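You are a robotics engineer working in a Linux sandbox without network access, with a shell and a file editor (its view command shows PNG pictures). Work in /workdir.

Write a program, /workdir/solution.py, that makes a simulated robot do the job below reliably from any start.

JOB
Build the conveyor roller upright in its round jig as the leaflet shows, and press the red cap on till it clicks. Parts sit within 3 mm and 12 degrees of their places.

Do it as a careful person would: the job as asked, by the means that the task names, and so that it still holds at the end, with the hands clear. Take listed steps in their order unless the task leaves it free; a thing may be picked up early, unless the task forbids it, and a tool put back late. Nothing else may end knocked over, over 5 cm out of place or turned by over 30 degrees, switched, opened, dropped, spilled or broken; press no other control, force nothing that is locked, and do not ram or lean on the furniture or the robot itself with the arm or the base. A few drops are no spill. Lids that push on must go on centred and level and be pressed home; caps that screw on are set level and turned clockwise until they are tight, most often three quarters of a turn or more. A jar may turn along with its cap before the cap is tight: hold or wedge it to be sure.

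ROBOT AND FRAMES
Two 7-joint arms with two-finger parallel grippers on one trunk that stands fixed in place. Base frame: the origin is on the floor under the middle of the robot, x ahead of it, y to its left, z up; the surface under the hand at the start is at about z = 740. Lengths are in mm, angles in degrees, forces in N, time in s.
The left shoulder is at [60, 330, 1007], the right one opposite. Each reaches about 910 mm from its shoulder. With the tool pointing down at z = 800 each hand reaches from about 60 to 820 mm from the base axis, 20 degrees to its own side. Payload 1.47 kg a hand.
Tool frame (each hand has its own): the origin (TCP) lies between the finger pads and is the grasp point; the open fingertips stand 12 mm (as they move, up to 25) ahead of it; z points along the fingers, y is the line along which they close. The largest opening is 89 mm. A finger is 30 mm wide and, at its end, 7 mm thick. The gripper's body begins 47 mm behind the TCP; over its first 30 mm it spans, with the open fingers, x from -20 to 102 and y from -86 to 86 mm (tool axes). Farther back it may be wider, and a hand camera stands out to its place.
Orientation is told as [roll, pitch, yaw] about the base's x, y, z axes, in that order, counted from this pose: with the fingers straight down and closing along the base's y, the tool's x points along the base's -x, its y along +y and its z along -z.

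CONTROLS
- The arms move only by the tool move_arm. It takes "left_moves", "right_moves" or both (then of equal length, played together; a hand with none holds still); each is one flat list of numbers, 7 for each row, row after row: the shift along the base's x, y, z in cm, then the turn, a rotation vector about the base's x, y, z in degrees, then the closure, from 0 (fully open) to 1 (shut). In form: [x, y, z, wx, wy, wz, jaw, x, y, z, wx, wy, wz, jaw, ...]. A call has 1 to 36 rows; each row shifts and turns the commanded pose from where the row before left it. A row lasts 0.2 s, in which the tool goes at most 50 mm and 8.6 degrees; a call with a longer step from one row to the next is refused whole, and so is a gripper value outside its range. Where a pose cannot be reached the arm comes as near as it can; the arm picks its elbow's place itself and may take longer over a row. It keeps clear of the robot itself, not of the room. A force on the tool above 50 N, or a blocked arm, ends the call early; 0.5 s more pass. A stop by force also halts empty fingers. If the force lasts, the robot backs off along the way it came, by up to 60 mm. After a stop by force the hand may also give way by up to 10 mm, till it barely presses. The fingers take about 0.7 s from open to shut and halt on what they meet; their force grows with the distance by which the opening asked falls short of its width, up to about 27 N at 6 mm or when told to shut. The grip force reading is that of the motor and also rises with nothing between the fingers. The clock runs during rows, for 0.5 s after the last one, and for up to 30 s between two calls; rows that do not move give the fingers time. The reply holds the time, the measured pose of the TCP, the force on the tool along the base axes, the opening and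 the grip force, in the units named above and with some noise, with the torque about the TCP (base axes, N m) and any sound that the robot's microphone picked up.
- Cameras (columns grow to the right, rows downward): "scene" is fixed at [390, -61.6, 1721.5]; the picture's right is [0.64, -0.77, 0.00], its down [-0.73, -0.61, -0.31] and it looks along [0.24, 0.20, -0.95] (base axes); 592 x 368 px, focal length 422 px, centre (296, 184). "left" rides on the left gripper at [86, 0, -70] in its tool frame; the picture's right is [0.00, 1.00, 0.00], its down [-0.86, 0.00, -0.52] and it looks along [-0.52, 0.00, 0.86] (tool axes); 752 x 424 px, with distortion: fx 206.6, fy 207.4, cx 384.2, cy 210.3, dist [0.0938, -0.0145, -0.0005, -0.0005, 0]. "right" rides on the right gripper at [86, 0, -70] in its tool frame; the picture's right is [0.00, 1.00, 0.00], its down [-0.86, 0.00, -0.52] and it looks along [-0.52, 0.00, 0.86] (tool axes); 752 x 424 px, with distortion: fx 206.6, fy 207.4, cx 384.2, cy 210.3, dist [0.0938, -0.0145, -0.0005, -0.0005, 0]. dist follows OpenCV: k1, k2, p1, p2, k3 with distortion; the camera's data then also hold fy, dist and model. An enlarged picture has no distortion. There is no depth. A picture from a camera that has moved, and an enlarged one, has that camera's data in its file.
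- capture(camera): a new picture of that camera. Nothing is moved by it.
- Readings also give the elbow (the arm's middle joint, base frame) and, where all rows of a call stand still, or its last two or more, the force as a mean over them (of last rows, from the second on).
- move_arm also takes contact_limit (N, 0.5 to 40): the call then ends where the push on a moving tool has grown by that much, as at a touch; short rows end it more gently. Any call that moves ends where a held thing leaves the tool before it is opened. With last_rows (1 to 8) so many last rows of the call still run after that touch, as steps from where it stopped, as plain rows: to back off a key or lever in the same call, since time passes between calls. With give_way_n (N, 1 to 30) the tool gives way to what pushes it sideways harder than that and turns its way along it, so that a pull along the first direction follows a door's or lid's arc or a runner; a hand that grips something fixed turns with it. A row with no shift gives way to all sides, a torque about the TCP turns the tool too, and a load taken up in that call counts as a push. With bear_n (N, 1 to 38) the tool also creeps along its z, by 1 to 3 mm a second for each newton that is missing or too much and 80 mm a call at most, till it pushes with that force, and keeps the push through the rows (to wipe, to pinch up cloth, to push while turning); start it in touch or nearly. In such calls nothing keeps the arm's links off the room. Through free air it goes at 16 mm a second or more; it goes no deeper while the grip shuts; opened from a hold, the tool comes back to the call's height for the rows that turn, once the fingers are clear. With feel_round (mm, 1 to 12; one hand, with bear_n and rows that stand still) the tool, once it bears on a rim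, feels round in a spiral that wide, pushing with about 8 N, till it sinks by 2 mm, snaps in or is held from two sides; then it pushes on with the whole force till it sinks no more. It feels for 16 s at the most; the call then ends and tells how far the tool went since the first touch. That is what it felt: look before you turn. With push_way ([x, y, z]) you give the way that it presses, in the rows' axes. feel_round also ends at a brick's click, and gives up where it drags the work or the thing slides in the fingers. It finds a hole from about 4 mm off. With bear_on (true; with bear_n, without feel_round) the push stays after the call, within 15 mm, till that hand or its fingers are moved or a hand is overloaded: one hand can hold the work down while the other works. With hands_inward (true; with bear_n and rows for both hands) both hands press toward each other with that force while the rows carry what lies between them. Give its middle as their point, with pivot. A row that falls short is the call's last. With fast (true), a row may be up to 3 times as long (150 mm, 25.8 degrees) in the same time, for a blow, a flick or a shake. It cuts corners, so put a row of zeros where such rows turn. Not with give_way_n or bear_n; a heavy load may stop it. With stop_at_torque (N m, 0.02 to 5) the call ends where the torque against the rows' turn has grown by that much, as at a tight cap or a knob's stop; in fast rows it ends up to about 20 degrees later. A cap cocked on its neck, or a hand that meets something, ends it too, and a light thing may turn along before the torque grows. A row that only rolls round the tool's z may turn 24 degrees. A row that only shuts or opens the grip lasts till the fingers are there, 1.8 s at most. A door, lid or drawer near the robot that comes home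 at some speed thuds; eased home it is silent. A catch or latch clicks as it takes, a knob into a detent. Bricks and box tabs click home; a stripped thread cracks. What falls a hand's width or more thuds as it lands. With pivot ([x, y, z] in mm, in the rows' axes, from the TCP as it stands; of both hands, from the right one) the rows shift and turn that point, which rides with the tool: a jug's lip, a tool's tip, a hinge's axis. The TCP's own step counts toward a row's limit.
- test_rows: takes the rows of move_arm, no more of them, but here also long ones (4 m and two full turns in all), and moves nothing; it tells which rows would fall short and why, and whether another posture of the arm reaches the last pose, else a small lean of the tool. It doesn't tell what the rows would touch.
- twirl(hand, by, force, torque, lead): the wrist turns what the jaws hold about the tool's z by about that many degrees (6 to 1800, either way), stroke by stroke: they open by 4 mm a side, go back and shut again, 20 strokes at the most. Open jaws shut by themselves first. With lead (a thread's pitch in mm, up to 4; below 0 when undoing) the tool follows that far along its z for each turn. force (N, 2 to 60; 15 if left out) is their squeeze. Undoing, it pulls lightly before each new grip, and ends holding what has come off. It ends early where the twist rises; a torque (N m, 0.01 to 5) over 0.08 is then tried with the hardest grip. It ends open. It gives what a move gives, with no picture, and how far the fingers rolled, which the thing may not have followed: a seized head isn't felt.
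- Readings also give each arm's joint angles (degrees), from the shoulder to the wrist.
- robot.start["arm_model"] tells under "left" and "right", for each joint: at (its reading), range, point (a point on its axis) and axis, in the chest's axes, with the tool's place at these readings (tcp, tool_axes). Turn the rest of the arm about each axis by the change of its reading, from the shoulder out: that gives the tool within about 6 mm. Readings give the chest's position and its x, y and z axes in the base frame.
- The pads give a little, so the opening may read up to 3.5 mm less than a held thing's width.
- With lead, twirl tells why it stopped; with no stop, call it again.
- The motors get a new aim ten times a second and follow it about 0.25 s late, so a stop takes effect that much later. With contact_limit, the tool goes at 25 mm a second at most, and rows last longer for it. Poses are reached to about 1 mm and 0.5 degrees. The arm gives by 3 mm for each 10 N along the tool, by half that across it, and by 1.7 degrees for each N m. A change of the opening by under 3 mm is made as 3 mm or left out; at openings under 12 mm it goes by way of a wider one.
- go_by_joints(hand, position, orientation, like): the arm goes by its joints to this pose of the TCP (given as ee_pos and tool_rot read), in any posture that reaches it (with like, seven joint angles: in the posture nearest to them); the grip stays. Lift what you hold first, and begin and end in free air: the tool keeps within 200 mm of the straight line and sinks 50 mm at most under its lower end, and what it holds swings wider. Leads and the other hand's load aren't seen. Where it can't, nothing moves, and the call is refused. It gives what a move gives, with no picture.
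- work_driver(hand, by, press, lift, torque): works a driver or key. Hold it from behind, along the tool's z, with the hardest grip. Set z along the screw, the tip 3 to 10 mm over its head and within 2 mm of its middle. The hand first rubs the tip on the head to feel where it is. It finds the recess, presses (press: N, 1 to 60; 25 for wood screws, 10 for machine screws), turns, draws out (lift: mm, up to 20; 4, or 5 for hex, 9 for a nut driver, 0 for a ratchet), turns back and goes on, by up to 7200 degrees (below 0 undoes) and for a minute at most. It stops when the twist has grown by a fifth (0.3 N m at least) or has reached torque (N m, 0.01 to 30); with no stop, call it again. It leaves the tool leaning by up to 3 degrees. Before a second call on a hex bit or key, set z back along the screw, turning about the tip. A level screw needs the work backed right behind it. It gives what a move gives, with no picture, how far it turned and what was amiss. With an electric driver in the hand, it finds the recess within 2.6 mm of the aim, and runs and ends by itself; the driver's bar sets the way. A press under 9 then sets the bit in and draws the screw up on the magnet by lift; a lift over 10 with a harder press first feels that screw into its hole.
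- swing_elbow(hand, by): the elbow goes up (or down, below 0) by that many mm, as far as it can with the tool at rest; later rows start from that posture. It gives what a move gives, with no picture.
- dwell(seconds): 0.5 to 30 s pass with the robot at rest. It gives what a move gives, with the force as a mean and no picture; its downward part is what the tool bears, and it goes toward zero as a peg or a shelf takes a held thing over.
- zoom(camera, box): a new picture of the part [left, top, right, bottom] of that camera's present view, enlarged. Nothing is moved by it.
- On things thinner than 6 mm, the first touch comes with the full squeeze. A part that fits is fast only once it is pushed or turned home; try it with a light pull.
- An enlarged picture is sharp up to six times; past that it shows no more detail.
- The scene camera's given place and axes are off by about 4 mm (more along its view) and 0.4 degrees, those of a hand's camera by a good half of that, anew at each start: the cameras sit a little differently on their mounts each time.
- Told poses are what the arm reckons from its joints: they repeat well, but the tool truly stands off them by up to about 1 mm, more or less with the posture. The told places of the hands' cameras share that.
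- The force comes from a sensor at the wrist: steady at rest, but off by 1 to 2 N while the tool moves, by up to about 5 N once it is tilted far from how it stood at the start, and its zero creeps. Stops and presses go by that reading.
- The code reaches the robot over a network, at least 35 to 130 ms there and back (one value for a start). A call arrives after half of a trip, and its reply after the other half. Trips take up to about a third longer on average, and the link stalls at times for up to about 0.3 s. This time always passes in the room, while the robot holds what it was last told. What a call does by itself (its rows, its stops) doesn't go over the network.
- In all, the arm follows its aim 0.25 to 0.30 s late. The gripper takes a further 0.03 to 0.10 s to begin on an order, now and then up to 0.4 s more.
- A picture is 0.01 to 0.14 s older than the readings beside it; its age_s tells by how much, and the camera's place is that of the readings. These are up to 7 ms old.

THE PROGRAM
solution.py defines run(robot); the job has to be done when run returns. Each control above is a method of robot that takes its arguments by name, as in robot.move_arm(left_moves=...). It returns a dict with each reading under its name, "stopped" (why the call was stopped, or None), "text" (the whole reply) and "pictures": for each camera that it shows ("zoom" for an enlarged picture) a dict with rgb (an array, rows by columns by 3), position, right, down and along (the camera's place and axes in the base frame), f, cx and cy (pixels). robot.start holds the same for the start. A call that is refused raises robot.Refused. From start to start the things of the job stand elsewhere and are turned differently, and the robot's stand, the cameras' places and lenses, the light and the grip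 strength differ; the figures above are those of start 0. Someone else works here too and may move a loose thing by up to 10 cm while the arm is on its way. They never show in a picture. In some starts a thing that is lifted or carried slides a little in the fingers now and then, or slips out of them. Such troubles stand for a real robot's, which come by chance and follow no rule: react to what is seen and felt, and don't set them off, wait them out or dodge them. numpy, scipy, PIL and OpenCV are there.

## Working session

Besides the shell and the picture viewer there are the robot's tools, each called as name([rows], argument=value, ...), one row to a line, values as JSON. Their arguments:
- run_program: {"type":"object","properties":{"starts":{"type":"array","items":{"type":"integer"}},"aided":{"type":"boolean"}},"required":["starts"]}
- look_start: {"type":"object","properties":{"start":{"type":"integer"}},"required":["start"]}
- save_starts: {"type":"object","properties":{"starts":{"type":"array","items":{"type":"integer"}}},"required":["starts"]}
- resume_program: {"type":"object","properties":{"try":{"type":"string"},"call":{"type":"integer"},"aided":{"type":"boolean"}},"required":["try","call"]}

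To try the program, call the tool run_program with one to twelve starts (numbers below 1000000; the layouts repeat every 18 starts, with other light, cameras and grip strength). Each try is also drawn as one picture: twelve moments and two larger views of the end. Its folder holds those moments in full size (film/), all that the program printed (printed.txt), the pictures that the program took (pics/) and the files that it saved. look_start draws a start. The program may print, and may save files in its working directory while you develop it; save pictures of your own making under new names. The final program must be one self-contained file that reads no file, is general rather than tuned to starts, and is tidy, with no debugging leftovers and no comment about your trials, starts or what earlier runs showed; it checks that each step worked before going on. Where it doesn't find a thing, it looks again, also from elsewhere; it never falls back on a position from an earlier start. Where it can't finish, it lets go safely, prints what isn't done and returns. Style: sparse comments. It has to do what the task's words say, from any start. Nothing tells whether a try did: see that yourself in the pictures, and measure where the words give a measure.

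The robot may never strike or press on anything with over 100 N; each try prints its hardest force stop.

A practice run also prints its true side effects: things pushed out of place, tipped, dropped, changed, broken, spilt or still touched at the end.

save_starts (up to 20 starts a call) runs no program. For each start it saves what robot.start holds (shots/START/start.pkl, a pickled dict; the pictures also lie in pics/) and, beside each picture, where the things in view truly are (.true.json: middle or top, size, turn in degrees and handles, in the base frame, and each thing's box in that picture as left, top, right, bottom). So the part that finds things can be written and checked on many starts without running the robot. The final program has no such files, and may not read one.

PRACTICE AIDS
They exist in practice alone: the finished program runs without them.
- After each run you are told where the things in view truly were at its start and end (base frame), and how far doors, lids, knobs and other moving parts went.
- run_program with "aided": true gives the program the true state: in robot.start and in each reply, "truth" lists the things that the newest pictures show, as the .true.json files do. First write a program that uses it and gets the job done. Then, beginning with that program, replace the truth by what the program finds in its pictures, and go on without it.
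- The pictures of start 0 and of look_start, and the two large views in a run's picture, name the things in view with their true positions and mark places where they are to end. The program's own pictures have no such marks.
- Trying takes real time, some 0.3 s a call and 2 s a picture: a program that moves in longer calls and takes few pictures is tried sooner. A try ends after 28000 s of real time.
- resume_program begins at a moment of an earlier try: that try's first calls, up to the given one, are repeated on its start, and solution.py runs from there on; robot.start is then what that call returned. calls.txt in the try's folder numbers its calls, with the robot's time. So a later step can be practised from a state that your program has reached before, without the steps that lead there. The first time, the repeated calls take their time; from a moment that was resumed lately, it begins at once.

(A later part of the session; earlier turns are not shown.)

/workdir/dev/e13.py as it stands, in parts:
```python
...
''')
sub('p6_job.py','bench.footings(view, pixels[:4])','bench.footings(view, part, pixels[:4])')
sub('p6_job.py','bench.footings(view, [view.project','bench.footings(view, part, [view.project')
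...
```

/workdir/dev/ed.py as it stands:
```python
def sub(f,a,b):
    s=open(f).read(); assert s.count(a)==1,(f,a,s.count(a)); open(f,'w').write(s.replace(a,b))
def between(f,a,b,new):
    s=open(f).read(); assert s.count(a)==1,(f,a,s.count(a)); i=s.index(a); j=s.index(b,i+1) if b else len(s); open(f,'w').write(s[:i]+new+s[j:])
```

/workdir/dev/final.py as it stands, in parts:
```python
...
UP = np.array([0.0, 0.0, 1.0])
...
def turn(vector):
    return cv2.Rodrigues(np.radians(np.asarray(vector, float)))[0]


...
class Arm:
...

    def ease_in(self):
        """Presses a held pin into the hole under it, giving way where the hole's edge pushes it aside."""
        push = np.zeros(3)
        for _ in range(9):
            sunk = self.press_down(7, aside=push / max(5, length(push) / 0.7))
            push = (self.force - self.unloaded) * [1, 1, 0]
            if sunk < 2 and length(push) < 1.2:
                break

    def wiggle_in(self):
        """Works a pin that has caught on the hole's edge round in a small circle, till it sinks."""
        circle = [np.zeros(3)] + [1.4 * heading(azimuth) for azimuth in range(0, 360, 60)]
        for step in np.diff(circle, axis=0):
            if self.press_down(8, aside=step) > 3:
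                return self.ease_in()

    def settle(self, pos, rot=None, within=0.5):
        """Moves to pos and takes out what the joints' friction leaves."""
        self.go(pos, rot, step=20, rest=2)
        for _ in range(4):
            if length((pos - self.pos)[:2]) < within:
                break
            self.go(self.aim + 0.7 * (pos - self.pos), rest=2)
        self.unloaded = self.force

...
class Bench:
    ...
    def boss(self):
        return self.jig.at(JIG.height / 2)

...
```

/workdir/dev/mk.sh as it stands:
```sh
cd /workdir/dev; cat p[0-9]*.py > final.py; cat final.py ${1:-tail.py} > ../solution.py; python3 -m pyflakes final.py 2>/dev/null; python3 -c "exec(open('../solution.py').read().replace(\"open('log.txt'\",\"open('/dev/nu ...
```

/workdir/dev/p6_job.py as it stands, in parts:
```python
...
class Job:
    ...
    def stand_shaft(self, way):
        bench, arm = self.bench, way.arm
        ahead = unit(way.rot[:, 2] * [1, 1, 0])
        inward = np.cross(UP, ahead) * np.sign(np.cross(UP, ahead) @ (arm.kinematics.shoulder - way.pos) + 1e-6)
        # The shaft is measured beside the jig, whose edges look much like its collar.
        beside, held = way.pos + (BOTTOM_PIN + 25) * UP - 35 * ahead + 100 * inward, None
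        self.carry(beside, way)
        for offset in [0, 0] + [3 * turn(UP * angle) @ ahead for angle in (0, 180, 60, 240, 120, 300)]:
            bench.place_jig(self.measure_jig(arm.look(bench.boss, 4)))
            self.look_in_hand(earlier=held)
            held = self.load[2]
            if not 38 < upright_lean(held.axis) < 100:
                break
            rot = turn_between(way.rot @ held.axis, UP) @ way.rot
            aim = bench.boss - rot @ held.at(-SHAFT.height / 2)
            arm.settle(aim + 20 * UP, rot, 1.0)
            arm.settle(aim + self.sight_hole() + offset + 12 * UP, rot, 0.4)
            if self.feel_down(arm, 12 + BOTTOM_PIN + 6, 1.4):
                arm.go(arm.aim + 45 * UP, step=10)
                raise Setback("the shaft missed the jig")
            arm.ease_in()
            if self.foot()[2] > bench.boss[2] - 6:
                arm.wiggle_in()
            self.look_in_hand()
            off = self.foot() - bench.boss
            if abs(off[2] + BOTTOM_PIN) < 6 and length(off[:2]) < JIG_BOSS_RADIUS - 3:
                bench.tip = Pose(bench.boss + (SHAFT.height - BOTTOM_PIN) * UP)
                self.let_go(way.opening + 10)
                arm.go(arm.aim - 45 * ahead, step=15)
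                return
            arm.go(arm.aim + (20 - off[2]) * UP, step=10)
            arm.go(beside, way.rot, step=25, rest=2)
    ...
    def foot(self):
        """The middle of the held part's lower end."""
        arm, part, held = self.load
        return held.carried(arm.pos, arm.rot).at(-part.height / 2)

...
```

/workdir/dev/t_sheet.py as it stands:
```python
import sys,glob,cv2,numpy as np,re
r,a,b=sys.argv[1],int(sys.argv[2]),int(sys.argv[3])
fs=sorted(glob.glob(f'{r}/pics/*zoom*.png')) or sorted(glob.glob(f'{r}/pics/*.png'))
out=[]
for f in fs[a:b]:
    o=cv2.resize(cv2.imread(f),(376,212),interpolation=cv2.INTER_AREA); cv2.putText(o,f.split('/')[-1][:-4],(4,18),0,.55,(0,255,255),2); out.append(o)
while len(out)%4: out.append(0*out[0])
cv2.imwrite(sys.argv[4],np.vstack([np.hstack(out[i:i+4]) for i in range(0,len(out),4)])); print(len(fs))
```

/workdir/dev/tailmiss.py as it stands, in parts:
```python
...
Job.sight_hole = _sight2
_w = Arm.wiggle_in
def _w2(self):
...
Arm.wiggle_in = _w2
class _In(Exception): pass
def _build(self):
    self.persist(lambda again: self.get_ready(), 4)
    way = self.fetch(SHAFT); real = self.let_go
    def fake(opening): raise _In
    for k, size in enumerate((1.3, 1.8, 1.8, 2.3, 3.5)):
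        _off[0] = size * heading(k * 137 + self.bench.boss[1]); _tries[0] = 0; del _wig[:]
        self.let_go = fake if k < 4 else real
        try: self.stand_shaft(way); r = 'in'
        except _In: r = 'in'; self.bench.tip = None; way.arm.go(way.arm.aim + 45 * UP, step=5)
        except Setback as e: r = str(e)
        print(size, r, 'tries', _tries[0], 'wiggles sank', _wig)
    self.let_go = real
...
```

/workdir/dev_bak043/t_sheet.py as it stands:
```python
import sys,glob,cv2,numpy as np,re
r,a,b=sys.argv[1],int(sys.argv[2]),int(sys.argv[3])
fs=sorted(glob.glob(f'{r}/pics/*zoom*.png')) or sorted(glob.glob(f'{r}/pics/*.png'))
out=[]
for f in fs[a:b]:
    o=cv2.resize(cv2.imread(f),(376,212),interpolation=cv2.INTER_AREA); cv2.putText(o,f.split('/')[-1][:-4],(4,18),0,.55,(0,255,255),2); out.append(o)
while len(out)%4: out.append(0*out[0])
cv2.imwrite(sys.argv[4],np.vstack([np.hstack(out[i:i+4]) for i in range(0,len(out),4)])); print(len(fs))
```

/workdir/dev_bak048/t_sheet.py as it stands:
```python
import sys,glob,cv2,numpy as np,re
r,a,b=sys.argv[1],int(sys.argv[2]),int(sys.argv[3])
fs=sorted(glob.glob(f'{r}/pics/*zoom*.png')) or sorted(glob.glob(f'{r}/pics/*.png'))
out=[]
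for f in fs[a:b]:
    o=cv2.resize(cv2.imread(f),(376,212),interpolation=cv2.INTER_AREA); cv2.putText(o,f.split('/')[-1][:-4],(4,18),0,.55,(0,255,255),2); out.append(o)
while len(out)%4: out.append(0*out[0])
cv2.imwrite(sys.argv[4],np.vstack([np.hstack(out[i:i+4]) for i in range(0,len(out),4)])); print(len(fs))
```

run_program(starts=[1035,1034,1036], aided=true)

```text
start 1035: the program ran to its end; ended at 1067 s after 667 calls; force stops 0; side effects: none; picture: runs/051_start1035/film.png
truly, at the start (base frame, mm): round roller jig middle [679.0, 332.0, 766.0], turned -165.0 degrees; six-sided roller shaft middle [600.0, 40.0, 767.0], turned -87.0 degrees; black conveyor wheel middle [658.0, 212.0, 753.0], turned 28.0 degrees; long white spacer middle [662.0, 138.0, 764.0], turned 103.0 degrees; black conveyor wheel middle [510.0, -32.0, 749.0], turned 1.0 degrees; short blue spacer middle [505.0, -202.0, 749.0], turned -88.0 degrees; black conveyor wheel middle [580.0, 292.0, 753.0], turned 83.0 degrees; orange drive gear middle [718.0, 13.0, 754.0], turned 59.0 degrees; yellow bearing bush middle [728.0, 101.0, 753.0], turned 11.0 degrees; red retaining cap middle [817.0, -64.0, 753.0], turned -147.0 degrees; blue resist-coated plate middle [162.0, 660.0, 1052.0], turned -90.0 degrees; roller kit board middle [675.0, 40.0, 754.0], turned -90.0 degrees; plate cassette middle [140.0, 660.0, 979.0], turned -90.0 degrees
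truly, at the end (base frame, mm): round roller jig middle [681.0, 332.0, 766.0], turned -166.0 degrees; six-sided roller shaft middle [681.0, 332.0, 847.0], turned 50.0 degrees; black conveyor wheel middle [659.0, 212.0, 753.0], turned 28.0 degrees; long white spacer middle [662.0, 138.0, 764.0], turned 103.0 degrees; black conveyor wheel middle [510.0, -32.0, 749.0], turned 2.0 degrees; short blue spacer middle [505.0, -202.0, 749.0], turned -88.0 degrees; black conveyor wheel middle [581.0, 292.0, 753.0], turned 83.0 degrees; orange drive gear middle [718.0, 13.0, 754.0], turned 59.0 degrees; yellow bearing bush middle [728.0, 101.0, 753.0], turned 11.0 degrees; red retaining cap middle [817.0, -64.0, 753.0], turned -147.0 degrees; blue resist-coated plate middle [222.0, 660.0, 1052.0], turned -90.0 degrees; blue resist-coated plate middle [192.0, 660.0, 1052.0], turned -90.0 degrees; blue resist-coated plate middle [162.0, 660.0, 1052.0], turned -90.0 degrees; plate cassette middle [140.0, 660.0, 979.0], turned -90.0 degrees
1.3 the shaft does not go into the jig tries 8 wiggles sank [0, 0, 0, 0, 0, 0, 0, 0]
1.8 in tries 8 wiggles sank [0, 0, 0, 0, 0, 0, 0]
1.8 in tries 2 wiggles sank [0]
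2.3 in tries 4 wiggles sank [0, 0, 0]
3.5 in tries 8 wiggles sank [0, 0, 0, 0, 0, 0, 0]

start 1034: the program ran to its end; ended at 834 s after 507 calls; force stops 0; side effects: none; picture: runs/051_start1034/film.png
truly, at the start (base frame, mm): round roller jig middle [794.0, -88.0, 766.0], turned 85.0 degrees; six-sided roller shaft middle [600.0, -11.0, 767.0], turned -135.0 degrees; black conveyor wheel middle [592.0, 216.0, 753.0], turned -113.0 degrees; long white spacer middle [741.0, -270.0, 764.0], turned 9.0 degrees; black conveyor wheel middle [678.0, 108.0, 753.0], turned 77.0 degrees; short blue spacer middle [542.0, 61.0, 757.0], turned 145.0 degrees; black conveyor wheel middle [680.0, 270.0, 753.0], turned -23.0 degrees; orange drive gear middle [516.0, -172.0, 751.0], turned -63.0 degrees; yellow bearing bush middle [606.0, -138.0, 753.0], turned 42.0 degrees; red retaining cap middle [705.0, -211.0, 753.0], turned -64.0 degrees; roller kit board middle [675.0, -10.0, 754.0], turned -90.0 degrees
truly, at the end (base frame, mm): round roller jig middle [795.0, -90.0, 766.0], turned 84.0 degrees; six-sided roller shaft middle [690.0, 5.0, 753.0], turned -22.0 degrees; black conveyor wheel middle [592.0, 216.0, 753.0], turned -113.0 degrees; long white spacer middle [741.0, -271.0, 764.0], turned 9.0 degrees; black conveyor wheel middle [678.0, 108.0, 753.0], turned 77.0 degrees; short blue spacer middle [542.0, 61.0, 757.0], turned 145.0 degrees; black conveyor wheel middle [680.0, 270.0, 753.0], turned -23.0 degrees; orange drive gear middle [515.0, -172.0, 751.0], turned -63.0 degrees; yellow bearing bush middle [606.0, -138.0, 753.0], turned 42.0 degrees; red retaining cap middle [705.0, -212.0, 753.0], turned -64.0 degrees
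1.3 in tries 1 wiggles sank []
1.8 in tries 6 wiggles sank [0, 0, 0, 0, 0]
1.8 in tries 1 wiggles sank []
2.3 in tries 7 wiggles sank [0, 0, 0, 0, 0, 0]
3.5 the shaft does not go into the jig tries 8 wiggles sank [0, 0, 0, 0, 0, 0, 0, 0]

start 1036: the program ran to its end; ended at 585 s after 368 calls; force stops 0; side effects: none; picture: runs/051_start1036/film.png
truly, at the start (base frame, mm): round roller jig middle [575.0, 197.0, 766.0], turned -14.0 degrees; six-sided roller shaft middle [600.0, -11.0, 767.0], turned -53.0 degrees; black conveyor wheel middle [542.0, 85.0, 753.0], turned -55.0 degrees; long white spacer middle [572.0, -138.0, 764.0], turned 59.0 degrees; black conveyor wheel middle [700.0, 68.0, 753.0], turned 169.0 degrees; short blue spacer middle [615.0, -230.0, 757.0], turned 146.0 degrees; black conveyor wheel middle [538.0, -4.0, 753.0], turned 104.0 degrees; orange drive gear middle [520.0, -196.0, 753.0], turned 148.0 degrees; yellow bearing bush middle [684.0, -303.0, 753.0], turned 126.0 degrees; red retaining cap middle [842.0, -85.0, 748.0], turned 96.0 degrees; roller kit board middle [675.0, -10.0, 754.0], turned -90.0 degrees
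truly, at the end (base frame, mm): round roller jig middle [576.0, 197.0, 766.0], turned -13.0 degrees; six-sided roller shaft middle [576.0, 197.0, 847.0], turned -19.0 degrees; black conveyor wheel middle [542.0, 85.0, 753.0], turned -55.0 degrees; long white spacer middle [572.0, -138.0, 764.0], turned 59.0 degrees; black conveyor wheel middle [700.0, 68.0, 753.0], turned 169.0 degrees; short blue spacer middle [615.0, -230.0, 757.0], turned 146.0 degrees; black conveyor wheel middle [538.0, -4.0, 753.0], turned 104.0 degrees; orange drive gear middle [519.0, -196.0, 752.0], turned 148.0 degrees; yellow bearing bush middle [684.0, -303.0, 753.0], turned 126.0 degrees; red retaining cap middle [842.0, -85.0, 748.0], turned 96.0 degrees; plate cassette middle [140.0, 610.0, 979.0], turned -90.0 degrees
1.3 in tries 1 wiggles sank []
1.8 in tries 1 wiggles sank []
1.8 in tries 6 wiggles sank [0, 0, 0, 0, 0]
2.3 in tries 5 wiggles sank [0, 0, 0, 0]
3.5 in tries 4 wiggles sank [0, 0, 0]
```

```bash
cd /workdir/dev && python - <<'E'
from ed import *
import glob
fa=[g for g in glob.glob('p[0-9]*.py') if 'def ease_in' in open(g).read()][0]
between(fa,'    def wiggle_in(self):','    def settle(self, pos','')
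f='p6_job.py'
sub(f,'''        for offset in [0, 0] + [3 * turn(UP * angle) @ ahead for angle in (0, 180, 60, 240, 120, 300)]:
''','''        searches = [reach * turn(UP * (angle + phase)) @ ahead
                    for reach, phase in ((1.8, 0), (3.2, 30)) for angle in (0, 120, 240, 60, 180, 300)]
        for offset in [0, *searches]:
''')
sub(f,'''            if self.foot()[2] > bench.boss[2] - 6:
                arm.wiggle_in()
''','')
between('tailmiss.py','_w = Arm.wiggle_in','class _In','')
sub('tailmiss.py',", 'wiggles sank', _wig","")
E
sh mk.sh tailmiss.py; awk 'length>120' final.py | wc -l; diff verified_049.py final.py
```

```text
0
1690,1691c1690,1691
<     def look_in_hand(self, first=False):
<         """Measures how the part sits between the fingers. Returns the picture."""
---
>     def look_in_hand(self, first=False, earlier=None):
>         """Measures how the part sits between the fingers, which may be as it sat earlier. Returns the picture."""
1698a1699,1700
>         if earlier:
>             pose = best_of(pose, fit_held(view, part, earlier.carried(*view.hand[:2])))
1882,1886c1884,1891
<         self.carry(way.pos + (BOTTOM_PIN + 25) * UP - 35 * ahead + 100 * inward, way)
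<         bench.place_jig(self.measure_jig(arm.look(bench.boss, 4)))
<         self.look_in_hand()
<         searches = [np.zeros(3)] + [1.8 * side * way for way in (ahead, inward) for side in (-1, 1)]
<         for offset in searches + [3.4 * turn(UP * angle) @ ahead for angle in range(0, 360, 60)]:
---
>         # The shaft is measured beside the jig, whose edges look much like its collar.
>         beside, held = way.pos + (BOTTOM_PIN + 25) * UP - 35 * ahead + 100 * inward, None
>         self.carry(beside, way)
>         searches = [reach * turn(UP * (angle + phase)) @ ahead
>                     for reach, phase in ((1.8, 0), (3.2, 30)) for angle in (0, 120, 240, 60, 180, 300)]
>         for offset in [0, *searches]:
>             bench.place_jig(self.measure_jig(arm.look(bench.boss, 4)))
>             self.look_in_hand(earlier=held)
1900c1905
<             if abs(off[2] + BOTTOM_PIN) < 6 and length(off[:2]) < 7:
---
>             if abs(off[2] + BOTTOM_PIN) < 6 and length(off[:2]) < JIG_BOSS_RADIUS - 3:
1905c1910,1911
<             arm.go(arm.aim + (10 - off[2]) * UP, step=10, rest=2)
---
>             arm.go(arm.aim + (20 - off[2]) * UP, step=10)
>             arm.go(beside, way.rot, step=25, rest=2)
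```

run_program(starts=[1035,1034,1036], aided=true)

```text
start 1035: the program ran to its end; ended at 730 s after 472 calls; force stops 0; side effects: none; picture: runs/052_start1035/film.png
truly, at the start (base frame, mm): round roller jig middle [679.0, 332.0, 766.0], turned -165.0 degrees; six-sided roller shaft middle [600.0, 40.0, 767.0], turned -87.0 degrees; black conveyor wheel middle [658.0, 212.0, 753.0], turned 28.0 degrees; long white spacer middle [662.0, 138.0, 764.0], turned 103.0 degrees; black conveyor wheel middle [510.0, -32.0, 749.0], turned 1.0 degrees; short blue spacer middle [505.0, -202.0, 749.0], turned -88.0 degrees; black conveyor wheel middle [580.0, 292.0, 753.0], turned 83.0 degrees; orange drive gear middle [718.0, 13.0, 754.0], turned 59.0 degrees; yellow bearing bush middle [728.0, 101.0, 753.0], turned 11.0 degrees; red retaining cap middle [817.0, -64.0, 753.0], turned -147.0 degrees; blue resist-coated plate middle [162.0, 660.0, 1052.0], turned -90.0 degrees; roller kit board middle [675.0, 40.0, 754.0], turned -90.0 degrees; plate cassette middle [140.0, 660.0, 979.0], turned -90.0 degrees
truly, at the end (base frame, mm): round roller jig middle [680.0, 332.0, 766.0], turned -166.0 degrees; six-sided roller shaft middle [647.0, -76.0, 753.0], turned -99.0 degrees; black conveyor wheel middle [658.0, 212.0, 753.0], turned 28.0 degrees; long white spacer middle [662.0, 138.0, 764.0], turned 103.0 degrees; black conveyor wheel middle [510.0, -32.0, 749.0], turned 2.0 degrees; short blue spacer middle [505.0, -202.0, 749.0], turned -88.0 degrees; black conveyor wheel middle [580.0, 292.0, 753.0], turned 83.0 degrees; orange drive gear middle [718.0, 13.0, 754.0], turned 59.0 degrees; yellow bearing bush middle [728.0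, 101.0, 753.0], turned 11.0 degrees; red retaining cap middle [817.0, -64.0, 753.0], turned -147.0 degrees; blue resist-coated plate middle [222.0, 660.0, 1052.0], turned -90.0 degrees; blue resist-coated plate middle [192.0, 660.0, 1052.0], turned -90.0 degrees; blue resist-coated plate middle [162.0, 660.0, 1052.0], turned -90.0 degrees; plate cassette middle [140.0, 660.0, 979.0], turned -90.0 degrees
1.3 in tries 3
1.8 in tries 1
1.8 in tries 5
2.3 in tries 6
3.5 the shaft does not go into the jig tries 13

start 1034: the program ran to its end; ended at 718 s after 456 calls; force stops 0; side effects: none; picture: runs/052_start1034/film.png
truly, at the start (base frame, mm): round roller jig middle [794.0, -88.0, 766.0], turned 85.0 degrees; six-sided roller shaft middle [600.0, -11.0, 767.0], turned -135.0 degrees; black conveyor wheel middle [592.0, 216.0, 753.0], turned -113.0 degrees; long white spacer middle [741.0, -270.0, 764.0], turned 9.0 degrees; black conveyor wheel middle [678.0, 108.0, 753.0], turned 77.0 degrees; short blue spacer middle [542.0, 61.0, 757.0], turned 145.0 degrees; black conveyor wheel middle [680.0, 270.0, 753.0], turned -23.0 degrees; orange drive gear middle [516.0, -172.0, 751.0], turned -63.0 degrees; yellow bearing bush middle [606.0, -138.0, 753.0], turned 42.0 degrees; red retaining cap middle [705.0, -211.0, 753.0], turned -64.0 degrees; roller kit board middle [675.0, -10.0, 754.0], turned -90.0 degrees
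truly, at the end (base frame, mm): round roller jig middle [795.0, -89.0, 766.0], turned 85.0 degrees; six-sided roller shaft middle [795.0, -89.0, 847.0], turned -7.0 degrees; black conveyor wheel middle [592.0, 216.0, 753.0], turned -113.0 degrees; long white spacer middle [741.0, -270.0, 764.0], turned 9.0 degrees; black conveyor wheel middle [678.0, 108.0, 753.0], turned 77.0 degrees; short blue spacer middle [542.0, 61.0, 757.0], turned 145.0 degrees; black conveyor wheel middle [680.0, 270.0, 753.0], turned -23.0 degrees; orange drive gear middle [516.0, -172.0, 751.0], turned -63.0 degrees; yellow bearing bush middle [606.0, -138.0, 753.0], turned 42.0 degrees; red retaining cap middle [705.0, -211.0, 753.0], turned -64.0 degrees
1.3 in tries 1
1.8 in tries 4
1.8 in tries 2
2.3 in tries 9
3.5 in tries 10

start 1036: the program ran to its end; ended at 719 s after 475 calls; force stops 0; side effects: none; picture: runs/052_start1036/film.png
truly, at the start (base frame, mm): round roller jig middle [575.0, 197.0, 766.0], turned -14.0 degrees; six-sided roller shaft middle [600.0, -11.0, 767.0], turned -53.0 degrees; black conveyor wheel middle [542.0, 85.0, 753.0], turned -55.0 degrees; long white spacer middle [572.0, -138.0, 764.0], turned 59.0 degrees; black conveyor wheel middle [700.0, 68.0, 753.0], turned 169.0 degrees; short blue spacer middle [615.0, -230.0, 757.0], turned 146.0 degrees; black conveyor wheel middle [538.0, -4.0, 753.0], turned 104.0 degrees; orange drive gear middle [520.0, -196.0, 753.0], turned 148.0 degrees; yellow bearing bush middle [684.0, -303.0, 753.0], turned 126.0 degrees; red retaining cap middle [842.0, -85.0, 748.0], turned 96.0 degrees; roller kit board middle [675.0, -10.0, 754.0], turned -90.0 degrees
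truly, at the end (base frame, mm): round roller jig middle [576.0, 197.0, 766.0], turned -13.0 degrees; six-sided roller shaft middle [576.0, 197.0, 847.0], turned 45.0 degrees; black conveyor wheel middle [542.0, 85.0, 753.0], turned -55.0 degrees; long white spacer middle [572.0, -138.0, 764.0], turned 59.0 degrees; black conveyor wheel middle [700.0, 68.0, 753.0], turned 169.0 degrees; short blue spacer middle [615.0, -230.0, 757.0], turned 146.0 degrees; black conveyor wheel middle [538.0, -4.0, 753.0], turned 104.0 degrees; orange drive gear middle [519.0, -196.0, 752.0], turned 148.0 degrees; yellow bearing bush middle [684.0, -303.0, 753.0], turned 126.0 degrees; red retaining cap middle [842.0, -85.0, 748.0], turned 96.0 degrees; plate cassette middle [140.0, 610.0, 979.0], turned -90.0 degrees
1.3 in tries 1
1.8 in tries 3
1.8 in tries 1
2.3 the shaft does not go into the jig tries 13
3.5 in tries 12
```

```bash
cd /workdir && cp dev/final.py solution.py && python -c "import ast;ast.parse(open('solution.py').read())" && grep -c "wiggle\|_log\|truth" solution.py; sed -n '/def stand_shaft/,/does not go into/p' solution.py
```

```text
0
    def stand_shaft(self, way):
        bench, arm = self.bench, way.arm
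        ahead = unit(way.rot[:, 2] * [1, 1, 0])
        inward = np.cross(UP, ahead) * np.sign(np.cross(UP, ahead) @ (arm.kinematics.shoulder - way.pos) + 1e-6)
        # The shaft is measured beside the jig, whose edges look much like its collar.
        beside, held = way.pos + (BOTTOM_PIN + 25) * UP - 35 * ahead + 100 * inward, None
        self.carry(beside, way)
        searches = [reach * turn(UP * (angle + phase)) @ ahead
                    for reach, phase in ((1.8, 0), (3.2, 30)) for angle in (0, 120, 240, 60, 180, 300)]
        for offset in [0, *searches]:
            bench.place_jig(self.measure_jig(arm.look(bench.boss, 4)))
            self.look_in_hand(earlier=held)
            held = self.load[2]
            if not 38 < upright_lean(held.axis) < 100:
                break
            rot = turn_between(way.rot @ held.axis, UP) @ way.rot
            aim = bench.boss - rot @ held.at(-SHAFT.height / 2)
            arm.settle(aim + 20 * UP, rot, 1.0)
            arm.settle(aim + self.sight_hole() + offset + 12 * UP, rot, 0.4)
            if self.feel_down(arm, 12 + BOTTOM_PIN + 6, 1.4):
                arm.go(arm.aim + 45 * UP, step=10)
                raise Setback("the shaft missed the jig")
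            arm.ease_in()
            self.look_in_hand()
            off = self.foot() - bench.boss
            if abs(off[2] + BOTTOM_PIN) < 6 and length(off[:2]) < JIG_BOSS_RADIUS - 3:
                bench.tip = Pose(bench.boss + (SHAFT.height - BOTTOM_PIN) * UP)
                self.let_go(way.opening + 10)
                arm.go(arm.aim - 45 * ahead, step=15)
                return
            arm.go(arm.aim + (20 - off[2]) * UP, step=10)
            arm.go(beside, way.rot, step=25, rest=2)
        raise Setback("the shaft does not go into the jig")
```

run_program(starts=[1043,1044,1045,1046,1047,1048,1049,1050,1051,1052,1053,1054])

```text
start 1043: the program ran to its end; ended at 694 s after 401 calls; force stops 0; side effects: none; picture: runs/053_start1043/film.png
truly, at the start (base frame, mm): round roller jig middle [480.0, -244.0, 766.0], turned -95.0 degrees; six-sided roller shaft middle [550.0, -11.0, 767.0], turned -25.0 degrees; black conveyor wheel middle [664.0, -10.0, 753.0], turned -94.0 degrees; long white spacer middle [615.0, -80.0, 764.0], turned -4.0 degrees; black conveyor wheel middle [480.0, 140.0, 753.0], turned -77.0 degrees; short blue spacer middle [632.0, -284.0, 757.0], turned -70.0 degrees; black conveyor wheel middle [587.0, 322.0, 753.0], turned 140.0 degrees; orange drive gear middle [477.0, -17.0, 754.0], turned 162.0 degrees; yellow bearing bush middle [766.0, -41.0, 753.0], turned -64.0 degrees; red retaining cap middle [699.0, -81.0, 753.0], turned -13.0 degrees; roller kit board middle [625.0, -10.0, 754.0], turned -90.0 degrees
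truly, at the end (base frame, mm): round roller jig middle [480.0, -244.0, 766.0], turned -95.0 degrees; six-sided roller shaft middle [480.0, -244.0, 847.0], turned -81.0 degrees; black conveyor wheel middle [480.0, -244.0, 798.0], turned -141.0 degrees; long white spacer middle [480.0, -244.0, 823.0], turned -14.0 degrees; black conveyor wheel middle [481.0, -244.0, 848.0], turned -142.0 degrees; short blue spacer middle [480.0, -244.0, 866.0], turned -111.0 degrees; black conveyor wheel middle [480.0, -244.0, 884.0], turned 37.0 degrees; orange drive gear middle [480.0, -244.0, 899.0], turned 91.0 degrees; yellow bearing bush middle [480.0, -245.0, 914.0], turned -34.0 degrees; red retaining cap middle [480.0, -244.0, 929.0], turned -13.0 degrees

start 1044: the program ran to its end; ended at 617 s after 361 calls; force stops 0; side effects: none; picture: runs/053_start1044/film.png
truly, at the start (base frame, mm): round roller jig middle [709.0, 32.0, 766.0], turned -38.0 degrees; six-sided roller shaft middle [600.0, -11.0, 767.0], turned -100.0 degrees; black conveyor wheel middle [588.0, 185.0, 753.0], turned 178.0 degrees; long white spacer middle [561.0, 131.0, 764.0], turned -30.0 degrees; black conveyor wheel middle [668.0, 326.0, 753.0], turned -9.0 degrees; short blue spacer middle [560.0, -2.0, 757.0], turned -66.0 degrees; black conveyor wheel middle [724.0, 240.0, 753.0], turned -76.0 degrees; orange drive gear middle [698.0, -197.0, 754.0], turned -39.0 degrees; yellow bearing bush middle [643.0, -101.0, 753.0], turned 134.0 degrees; red retaining cap middle [541.0, -271.0, 753.0], turned -119.0 degrees; roller kit board middle [675.0, -10.0, 754.0], turned -90.0 degrees; blue resist-coated plate middle [222.0, 610.0, 1052.0], turned -90.0 degrees
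truly, at the end (base frame, mm): round roller jig middle [709.0, 32.0, 766.0], turned -38.0 degrees; six-sided roller shaft middle [709.0, 32.0, 847.0], turned -1.0 degrees; black conveyor wheel middle [709.0, 32.0, 798.0], turned 120.0 degrees; long white spacer middle [710.0, 32.0, 823.0], turned -49.0 degrees; black conveyor wheel middle [710.0, 32.0, 884.0], turned -1.0 degrees; short blue spacer middle [710.0, 32.0, 866.0], turned -75.0 degrees; black conveyor wheel middle [709.0, 32.0, 848.0], turned -122.0 degrees; orange drive gear middle [710.0, 32.0, 899.0], turned -1.0 degrees; yellow bearing bush middle [709.0, 32.0, 914.0], turned 144.0 degrees; red retaining cap middle [709.0, 32.0, 929.0], turned -98.0 degrees; blue resist-coated plate middle [222.0, 610.0, 1052.0], turned -90.0 degrees; blue resist-coated plate middle [192.0, 610.0, 1052.0], turned -90.0 degrees; plate cassette middle [140.0, 610.0, 979.0], turned -90.0 degrees

start 1045: the program ran to its end; ended at 861 s after 539 calls; force stops 0; side effects: none; picture: runs/053_start1045/film.png
truly, at the start (base frame, mm): round roller jig middle [639.0, -45.0, 766.0], turned 152.0 degrees; six-sided roller shaft middle [550.0, -11.0, 767.0], turned -91.0 degrees; black conveyor wheel middle [550.0, 131.0, 753.0], turned -56.0 degrees; long white spacer middle [669.0, 67.0, 764.0], turned -69.0 degrees; black conveyor wheel middle [754.0, -117.0, 753.0], turned 164.0 degrees; short blue spacer middle [462.0, -164.0, 751.0], turned 98.0 degrees; black conveyor wheel middle [583.0, 238.0, 753.0], turned 104.0 degrees; orange drive gear middle [573.0, -178.0, 754.0], turned 97.0 degrees; yellow bearing bush middle [469.0, -238.0, 751.0], turned -107.0 degrees; red retaining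 cap middle [477.0, 49.0, 753.0], turned 65.0 degrees; roller kit board middle [625.0, -10.0, 754.0], turned -90.0 degrees
truly, at the end (base frame, mm): round roller jig middle [639.0, -45.0, 766.0], turned 152.0 degrees; six-sided roller shaft middle [639.0, -45.0, 847.0], turned -6.0 degrees; black conveyor wheel middle [640.0, -45.0, 848.0], turned -67.0 degrees; long white spacer middle [639.0, -45.0, 823.0], turned -69.0 degrees; black conveyor wheel middle [639.0, -45.0, 798.0], turned 113.0 degrees; short blue spacer middle [640.0, -45.0, 866.0], turned 101.0 degrees; black conveyor wheel middle [640.0, -45.0, 884.0], turned 54.0 degrees; orange drive gear middle [639.0, -45.0, 899.0], turned 117.0 degrees; yellow bearing bush middle [640.0, -45.0, 914.0], turned -69.0 degrees; red retaining cap middle [639.0, -45.0, 929.0], turned 45.0 degrees
Setback: the white spacer is not in its place.
Setback: the white spacer is not in its place.
Setback: the white spacer is not in its place.

start 1046: the program ran to its end; ended at 682 s after 395 calls; force stops 0; side effects: none; picture: runs/053_start1046/film.png
truly, at the start (base frame, mm): round roller jig middle [679.0, 67.0, 766.0], turned 150.0 degrees; six-sided roller shaft middle [550.0, -11.0, 767.0], turned -107.0 degrees; black conveyor wheel middle [634.0, 265.0, 753.0], turned 154.0 degrees; long white spacer middle [706.0, -176.0, 764.0], turned -70.0 degrees; black conveyor wheel middle [548.0, 245.0, 753.0], turned 122.0 degrees; short blue spacer middle [736.0, -221.0, 757.0], turned -56.0 degrees; black conveyor wheel middle [494.0, 65.0, 753.0], turned 15.0 degrees; orange drive gear middle [464.0, -11.0, 751.0], turned -11.0 degrees; yellow bearing bush middle [670.0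, -112.0, 753.0], turned -38.0 degrees; red retaining cap middle [718.0, -128.0, 753.0], turned -153.0 degrees
truly, at the end (base frame, mm): round roller jig middle [679.0, 67.0, 766.0], turned 150.0 degrees; six-sided roller shaft middle [679.0, 67.0, 847.0], turned 0.0 degrees; black conveyor wheel middle [679.0, 67.0, 848.0], turned 119.0 degrees; long white spacer middle [679.0, 67.0, 823.0], turned -109.0 degrees; black conveyor wheel middle [679.0, 67.0, 884.0], turned 120.0 degrees; short blue spacer middle [679.0, 67.0, 866.0], turned -36.0 degrees; black conveyor wheel middle [679.0, 67.0, 798.0], turned 1.0 degrees; orange drive gear middle [679.0, 67.0, 899.0], turned 2.0 degrees; yellow bearing bush middle [679.0, 67.0, 914.0], turned -27.0 degrees; red retaining cap middle [679.0, 67.0, 929.0], turned -130.0 degrees; plate cassette middle [90.0, 610.0, 979.0], turned -90.0 degrees

start 1047: the program ran to its end; ended at 651 s after 378 calls; force stops 0; side effects: none; picture: runs/053_start1047/film.png
truly, at the start (base frame, mm): round roller jig middle [698.0, 46.0, 766.0], turned -179.0 degrees; six-sided roller shaft middle [600.0, -11.0, 767.0], turned -94.0 degrees; black conveyor wheel middle [654.0, 166.0, 753.0], turned 178.0 degrees; long white spacer middle [701.0, -33.0, 764.0], turned 54.0 degrees; black conveyor wheel middle [564.0, 247.0, 753.0], turned -144.0 degrees; short blue spacer middle [792.0, -255.0, 757.0], turned 101.0 degrees; black conveyor wheel middle [687.0, 290.0, 753.0], turned 142.0 degrees; orange drive gear middle [570.0, -207.0, 754.0], turned -12.0 degrees; yellow bearing bush middle [577.0, -309.0, 753.0], turned 37.0 degrees; red retaining cap middle [781.0, -130.0, 753.0], turned 57.0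 degrees; roller kit board middle [675.0, -10.0, 754.0], turned -90.0 degrees; blue resist-coated plate middle [222.0, 610.0, 1052.0], turned -90.0 degrees; plate cassette middle [140.0, 610.0, 979.0], turned -90.0 degrees
truly, at the end (base frame, mm): round roller jig middle [698.0, 46.0, 766.0], turned -179.0 degrees; six-sided roller shaft middle [698.0, 46.0, 847.0], turned 1.0 degrees; black conveyor wheel middle [698.0, 46.0, 798.0], turned 180.0 degrees; long white spacer middle [699.0, 46.0, 823.0], turned 9.0 degrees; black conveyor wheel middle [698.0, 46.0, 848.0], turned -118.0 degrees; short blue spacer middle [698.0, 46.0, 866.0], turned 121.0 degrees; black conveyor wheel middle [699.0, 46.0, 884.0], turned 121.0 degrees; orange drive gear middle [699.0, 46.0, 899.0], turned 1.0 degrees; yellow bearing bush middle [698.0, 47.0, 914.0], turned 57.0 degrees; red retaining cap middle [698.0, 46.0, 929.0], turned 68.0 degrees; plate cassette middle [140.0, 610.0, 979.0], turned -90.0 degrees

start 1048: the program ran to its end; ended at 702 s after 393 calls; force stops 0; side effects: none; picture: runs/053_start1048/film.png
truly, at the start (base frame, mm): round roller jig middle [649.0, -244.0, 766.0], turned -118.0 degrees; six-sided roller shaft middle [650.0, 39.0, 767.0], turned -35.0 degrees; black conveyor wheel middle [579.0, 78.0, 753.0], turned -10.0 degrees; long white spacer middle [795.0, -255.0, 764.0], turned 76.0 degrees; black conveyor wheel middle [740.0, 222.0, 753.0], turned -56.0 degrees; short blue spacer middle [598.0, -20.0, 757.0], turned -30.0 degrees; black conveyor wheel middle [567.0, 198.0, 751.0], turned 160.0 degrees; orange drive gear middle [599.0, -120.0, 754.0], turned 80.0 degrees; yellow bearing bush middle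 [842.0, -195.0, 753.0], turned -17.0 degrees; red retaining cap middle [718.0, 71.0, 753.0], turned 30.0 degrees; roller kit board middle [725.0, 40.0, 754.0], turned -90.0 degrees
truly, at the end (base frame, mm): round roller jig middle [649.0, -244.0, 766.0], turned -118.0 degrees; six-sided roller shaft middle [649.0, -244.0, 847.0], turned -69.0 degrees; black conveyor wheel middle [649.0, -244.0, 798.0], turned -9.0 degrees; long white spacer middle [649.0, -244.0, 823.0], turned 96.0 degrees; black conveyor wheel middle [649.0, -244.0, 884.0], turned -128.0 degrees; short blue spacer middle [650.0, -244.0, 866.0], turned -51.0 degrees; black conveyor wheel middle [649.0, -244.0, 848.0], turned 113.0 degrees; orange drive gear middle [650.0, -244.0, 899.0], turned 51.0 degrees; yellow bearing bush middle [649.0, -244.0, 914.0], turned -6.0 degrees; red retaining cap middle [649.0, -244.0, 929.0], turned 10.0 degrees

start 1049: the program ran to its end; ended at 634 s after 374 calls; force stops 0; side effects: none; picture: runs/053_start1049/film.png
truly, at the start (base frame, mm): round roller jig middle [650.0, 49.0, 766.0], turned 96.0 degrees; six-sided roller shaft middle [550.0, -11.0, 767.0], turned -95.0 degrees; black conveyor wheel middle [487.0, 180.0, 753.0], turned 52.0 degrees; long white spacer middle [512.0, -106.0, 764.0], turned -169.0 degrees; black conveyor wheel middle [614.0, 185.0, 753.0], turned -13.0 degrees; short blue spacer middle [714.0, -145.0, 757.0], turned 63.0 degrees; black conveyor wheel middle [621.0, 276.0, 753.0], turned 139.0 degrees; orange drive gear middle [607.0, -299.0, 754.0], turned 164.0 degrees; yellow bearing bush middle [746.0, -43.0, 753.0], turned -58.0 degrees; red retaining cap middle [549.0, -216.0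, 753.0], turned 50.0 degrees; roller kit board middle [625.0, -10.0, 754.0], turned -90.0 degrees; blue resist-coated plate middle [172.0, 610.0, 1052.0], turned -90.0 degrees
truly, at the end (base frame, mm): round roller jig middle [650.0, 49.0, 766.0], turned 96.0 degrees; six-sided roller shaft middle [650.0, 49.0, 847.0], turned 0.0 degrees; black conveyor wheel middle [651.0, 49.0, 848.0], turned 59.0 degrees; long white spacer middle [651.0, 49.0, 823.0], turned -149.0 degrees; black conveyor wheel middle [650.0, 49.0, 798.0], turned 1.0 degrees; short blue spacer middle [651.0, 49.0, 866.0], turned 74.0 degrees; black conveyor wheel middle [651.0, 49.0, 884.0], turned 120.0 degrees; orange drive gear middle [651.0, 49.0, 899.0], turned -178.0 degrees; yellow bearing bush middle [651.0, 49.0, 914.0], turned -56.0 degrees; red retaining cap middle [650.0, 49.0, 929.0], turned 63.0 degrees; plate cassette middle [90.0, 610.0, 979.0], turned -90.0 degrees

start 1050: the program ran to its end; ended at 649 s after 383 calls; force stops 0; side effects: none; picture: runs/053_start1050/film.png
truly, at the start (base frame, mm): round roller jig middle [664.0, 53.0, 766.0], turned -66.0 degrees; six-sided roller shaft middle [550.0, -11.0, 767.0], turned -100.0 degrees; black conveyor wheel middle [673.0, 177.0, 753.0], turned -7.0 degrees; long white spacer middle [718.0, -93.0, 764.0], turned 88.0 degrees; black conveyor wheel middle [550.0, 259.0, 753.0], turned 7.0 degrees; short blue spacer middle [639.0, -179.0, 757.0], turned 113.0 degrees; black conveyor wheel middle [493.0, -44.0, 753.0], turned -140.0 degrees; orange drive gear middle [478.0, -228.0, 754.0], turned 116.0 degrees; yellow bearing bush middle [495.0, -168.0, 753.0], turned 83.0 degrees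; red retaining cap middle [577.0, -223.0, 753.0], turned 162.0 degrees; roller kit board middle [625.0, -10.0, 754.0], turned -90.0 degrees
truly, at the end (base frame, mm): round roller jig middle [664.0, 53.0, 766.0], turned -66.0 degrees; six-sided roller shaft middle [664.0, 53.0, 847.0], turned -1.0 degrees; black conveyor wheel middle [664.0, 53.0, 798.0], turned 0.0 degrees; long white spacer middle [665.0, 53.0, 823.0], turned 99.0 degrees; black conveyor wheel middle [665.0, 53.0, 884.0], turned -2.0 degrees; short blue spacer middle [665.0, 53.0, 866.0], turned 123.0 degrees; black conveyor wheel middle [664.0, 53.0, 848.0], turned -120.0 degrees; orange drive gear middle [664.0, 53.0, 899.0], turned -175.0 degrees; yellow bearing bush middle [665.0, 53.0, 914.0], turned 93.0 degrees; red retaining cap middle [664.0, 53.0, 929.0], turned 172.0 degrees

start 1051: the program ran to its end; ended at 678 s after 391 calls; force stops 0; side effects: none; picture: runs/053_start1051/film.png
truly, at the start (base frame, mm): round roller jig middle [678.0, -71.0, 766.0], turned 178.0 degrees; six-sided roller shaft middle [600.0, -11.0, 767.0], turned -87.0 degrees; black conveyor wheel middle [626.0, 310.0, 753.0], turned -121.0 degrees; long white spacer middle [794.0, -201.0, 764.0], turned -176.0 degrees; black conveyor wheel middle [732.0, 109.0, 753.0], turned -54.0 degrees; short blue spacer middle [790.0, -79.0, 757.0], turned 140.0 degrees; black conveyor wheel middle [559.0, 229.0, 753.0], turned 25.0 degrees; orange drive gear middle [778.0, -260.0, 754.0], turned 156.0 degrees; yellow bearing bush middle [559.0, -76.0, 753.0], turned -57.0 degrees; red retaining cap middle [754.0, -94.0, 753.0], turned 179.0 degrees; plate cassette middle [140.0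, 610.0, 979.0], turned -90.0 degrees
truly, at the end (base frame, mm): round roller jig middle [678.0, -71.0, 766.0], turned 178.0 degrees; six-sided roller shaft middle [678.0, -71.0, 847.0], turned -10.0 degrees; black conveyor wheel middle [678.0, -71.0, 884.0], turned -126.0 degrees; long white spacer middle [679.0, -71.0, 823.0], turned 135.0 degrees; black conveyor wheel middle [678.0, -71.0, 798.0], turned -71.0 degrees; short blue spacer middle [678.0, -71.0, 866.0], turned 69.0 degrees; black conveyor wheel middle [678.0, -71.0, 848.0], turned -9.0 degrees; orange drive gear middle [678.0, -71.0, 899.0], turned 170.0 degrees; yellow bearing bush middle [678.0, -71.0, 914.0], turned 25.0 degrees; red retaining cap middle [678.0, -71.0, 929.0], turned 90.0 degrees; plate cassette middle [140.0, 610.0, 979.0], turned -90.0 degrees

start 1052: the program ran to its end; ended at 695 s after 412 calls; force stops 0; side effects: none; picture: runs/053_start1052/film.png
truly, at the start (base frame, mm): round roller jig middle [794.0, -88.0, 766.0], turned 85.0 degrees; six-sided roller shaft middle [600.0, -11.0, 767.0], turned -135.0 degrees; black conveyor wheel middle [592.0, 216.0, 753.0], turned -113.0 degrees; long white spacer middle [741.0, -270.0, 764.0], turned 9.0 degrees; black conveyor wheel middle [678.0, 108.0, 753.0], turned 77.0 degrees; short blue spacer middle [542.0, 61.0, 757.0], turned 145.0 degrees; black conveyor wheel middle [680.0, 270.0, 753.0], turned -23.0 degrees; orange drive gear middle [516.0, -172.0, 751.0], turned -63.0 degrees; yellow bearing bush middle [606.0, -138.0, 753.0], turned 42.0 degrees; red retaining cap middle [705.0, -211.0, 753.0], turned -64.0 degrees; roller kit board middle [675.0, -10.0, 754.0], turned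 -90.0 degrees
truly, at the end (base frame, mm): round roller jig middle [794.0, -88.0, 766.0], turned 85.0 degrees; six-sided roller shaft middle [794.0, -88.0, 847.0], turned 0.0 degrees; black conveyor wheel middle [794.0, -88.0, 848.0], turned -179.0 degrees; long white spacer middle [795.0, -88.0, 823.0], turned 19.0 degrees; black conveyor wheel middle [794.0, -88.0, 798.0], turned 65.0 degrees; short blue spacer middle [795.0, -88.0, 866.0], turned 124.0 degrees; black conveyor wheel middle [794.0, -88.0, 884.0], turned -61.0 degrees; orange drive gear middle [794.0, -88.0, 899.0], turned -58.0 degrees; yellow bearing bush middle [795.0, -88.0, 914.0], turned 42.0 degrees; red retaining cap middle [794.0, -88.0, 929.0], turned -54.0 degrees
Setback: the left hand was stopped: stopped in row 15 (left hand): the held thing left the tool; the commanded pose is now the measured one.

start 1053: the program ran to its end; ended at 690 s after 393 calls; force stops 0; side effects: none; picture: runs/053_start1053/film.png
truly, at the start (base frame, mm): round roller jig middle [679.0, 332.0, 766.0], turned -166.0 degrees; six-sided roller shaft middle [600.0, 39.0, 767.0], turned -87.0 degrees; black conveyor wheel middle [658.0, 212.0, 753.0], turned 28.0 degrees; long white spacer middle [662.0, 138.0, 764.0], turned 103.0 degrees; black conveyor wheel middle [510.0, -32.0, 749.0], turned 1.0 degrees; short blue spacer middle [505.0, -202.0, 749.0], turned -88.0 degrees; black conveyor wheel middle [580.0, 292.0, 753.0], turned 83.0 degrees; orange drive gear middle [718.0, 13.0, 754.0], turned 59.0 degrees; yellow bearing bush middle [728.0, 101.0, 753.0], turned 11.0 degrees; red retaining cap middle [817.0, -64.0, 753.0], turned -147.0 degrees; roller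 kit board middle [675.0, 40.0, 754.0], turned -90.0 degrees; blue resist-coated plate middle [162.0, 660.0, 1052.0], turned -90.0 degrees; plate cassette middle [140.0, 660.0, 979.0], turned -90.0 degrees
truly, at the end (base frame, mm): round roller jig middle [679.0, 332.0, 766.0], turned -166.0 degrees; six-sided roller shaft middle [679.0, 332.0, 847.0], turned 21.0 degrees; black conveyor wheel middle [679.0, 332.0, 848.0], turned 20.0 degrees; long white spacer middle [680.0, 332.0, 823.0], turned 130.0 degrees; black conveyor wheel middle [680.0, 332.0, 884.0], turned 81.0 degrees; short blue spacer middle [680.0, 332.0, 866.0], turned 22.0 degrees; black conveyor wheel middle [679.0, 332.0, 798.0], turned 82.0 degrees; orange drive gear middle [680.0, 332.0, 899.0], turned 79.0 degrees; yellow bearing bush middle [679.0, 332.0, 914.0], turned 24.0 degrees; red retaining cap middle [679.0, 332.0, 929.0], turned -89.0 degrees; blue resist-coated plate middle [222.0, 660.0, 1052.0], turned -90.0 degrees; blue resist-coated plate middle [192.0, 660.0, 1052.0], turned -90.0 degrees; blue resist-coated plate middle [162.0, 660.0, 1052.0], turned -90.0 degrees; plate cassette middle [140.0, 660.0, 979.0], turned -90.0 degrees

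start 1054: the program ran to its end; ended at 744 s after 417 calls; force stops 0; side effects: none; picture: runs/053_start1054/film.png
truly, at the start (base frame, mm): round roller jig middle [575.0, 197.0, 766.0], turned -14.0 degrees; six-sided roller shaft middle [600.0, -11.0, 767.0], turned -53.0 degrees; black conveyor wheel middle [542.0, 85.0, 753.0], turned -55.0 degrees; long white spacer middle [572.0, -138.0, 764.0], turned 59.0 degrees; black conveyor wheel middle [700.0, 68.0, 753.0], turned 169.0 degrees; short blue spacer middle [615.0, -230.0, 757.0], turned 146.0 degrees; black conveyor wheel middle [538.0, -4.0, 753.0], turned 104.0 degrees; orange drive gear middle [520.0, -196.0, 753.0], turned 148.0 degrees; yellow bearing bush middle [684.0, -303.0, 753.0], turned 126.0 degrees; red retaining cap middle [842.0, -85.0, 748.0], turned 96.0 degrees; roller kit board middle [675.0, -10.0, 754.0], turned -90.0 degrees
truly, at the end (base frame, mm): round roller jig middle [575.0, 197.0, 766.0], turned -14.0 degrees; six-sided roller shaft middle [575.0, 197.0, 847.0], turned 9.0 degrees; black conveyor wheel middle [575.0, 197.0, 798.0], turned 10.0 degrees; long white spacer middle [576.0, 197.0, 823.0], turned 140.0 degrees; black conveyor wheel middle [575.0, 197.0, 848.0], turned -112.0 degrees; short blue spacer middle [575.0, 197.0, 866.0], turned -124.0 degrees; black conveyor wheel middle [575.0, 197.0, 884.0], turned 128.0 degrees; orange drive gear middle [576.0, 197.0, 899.0], turned 131.0 degrees; yellow bearing bush middle [576.0, 197.0, 914.0], turned -124.0 degrees; red retaining cap middle [575.0, 197.0, 929.0], turned 144.0 degrees; plate cassette middle [140.0, 610.0, 979.0], turned -90.0 degrees
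```

```bash
cd /workdir && cp solution.py dev/verified_053.py; python dev/t_sheet.py runs/053_start1045 24 56 /tmp/s.png
```

```text
95
```

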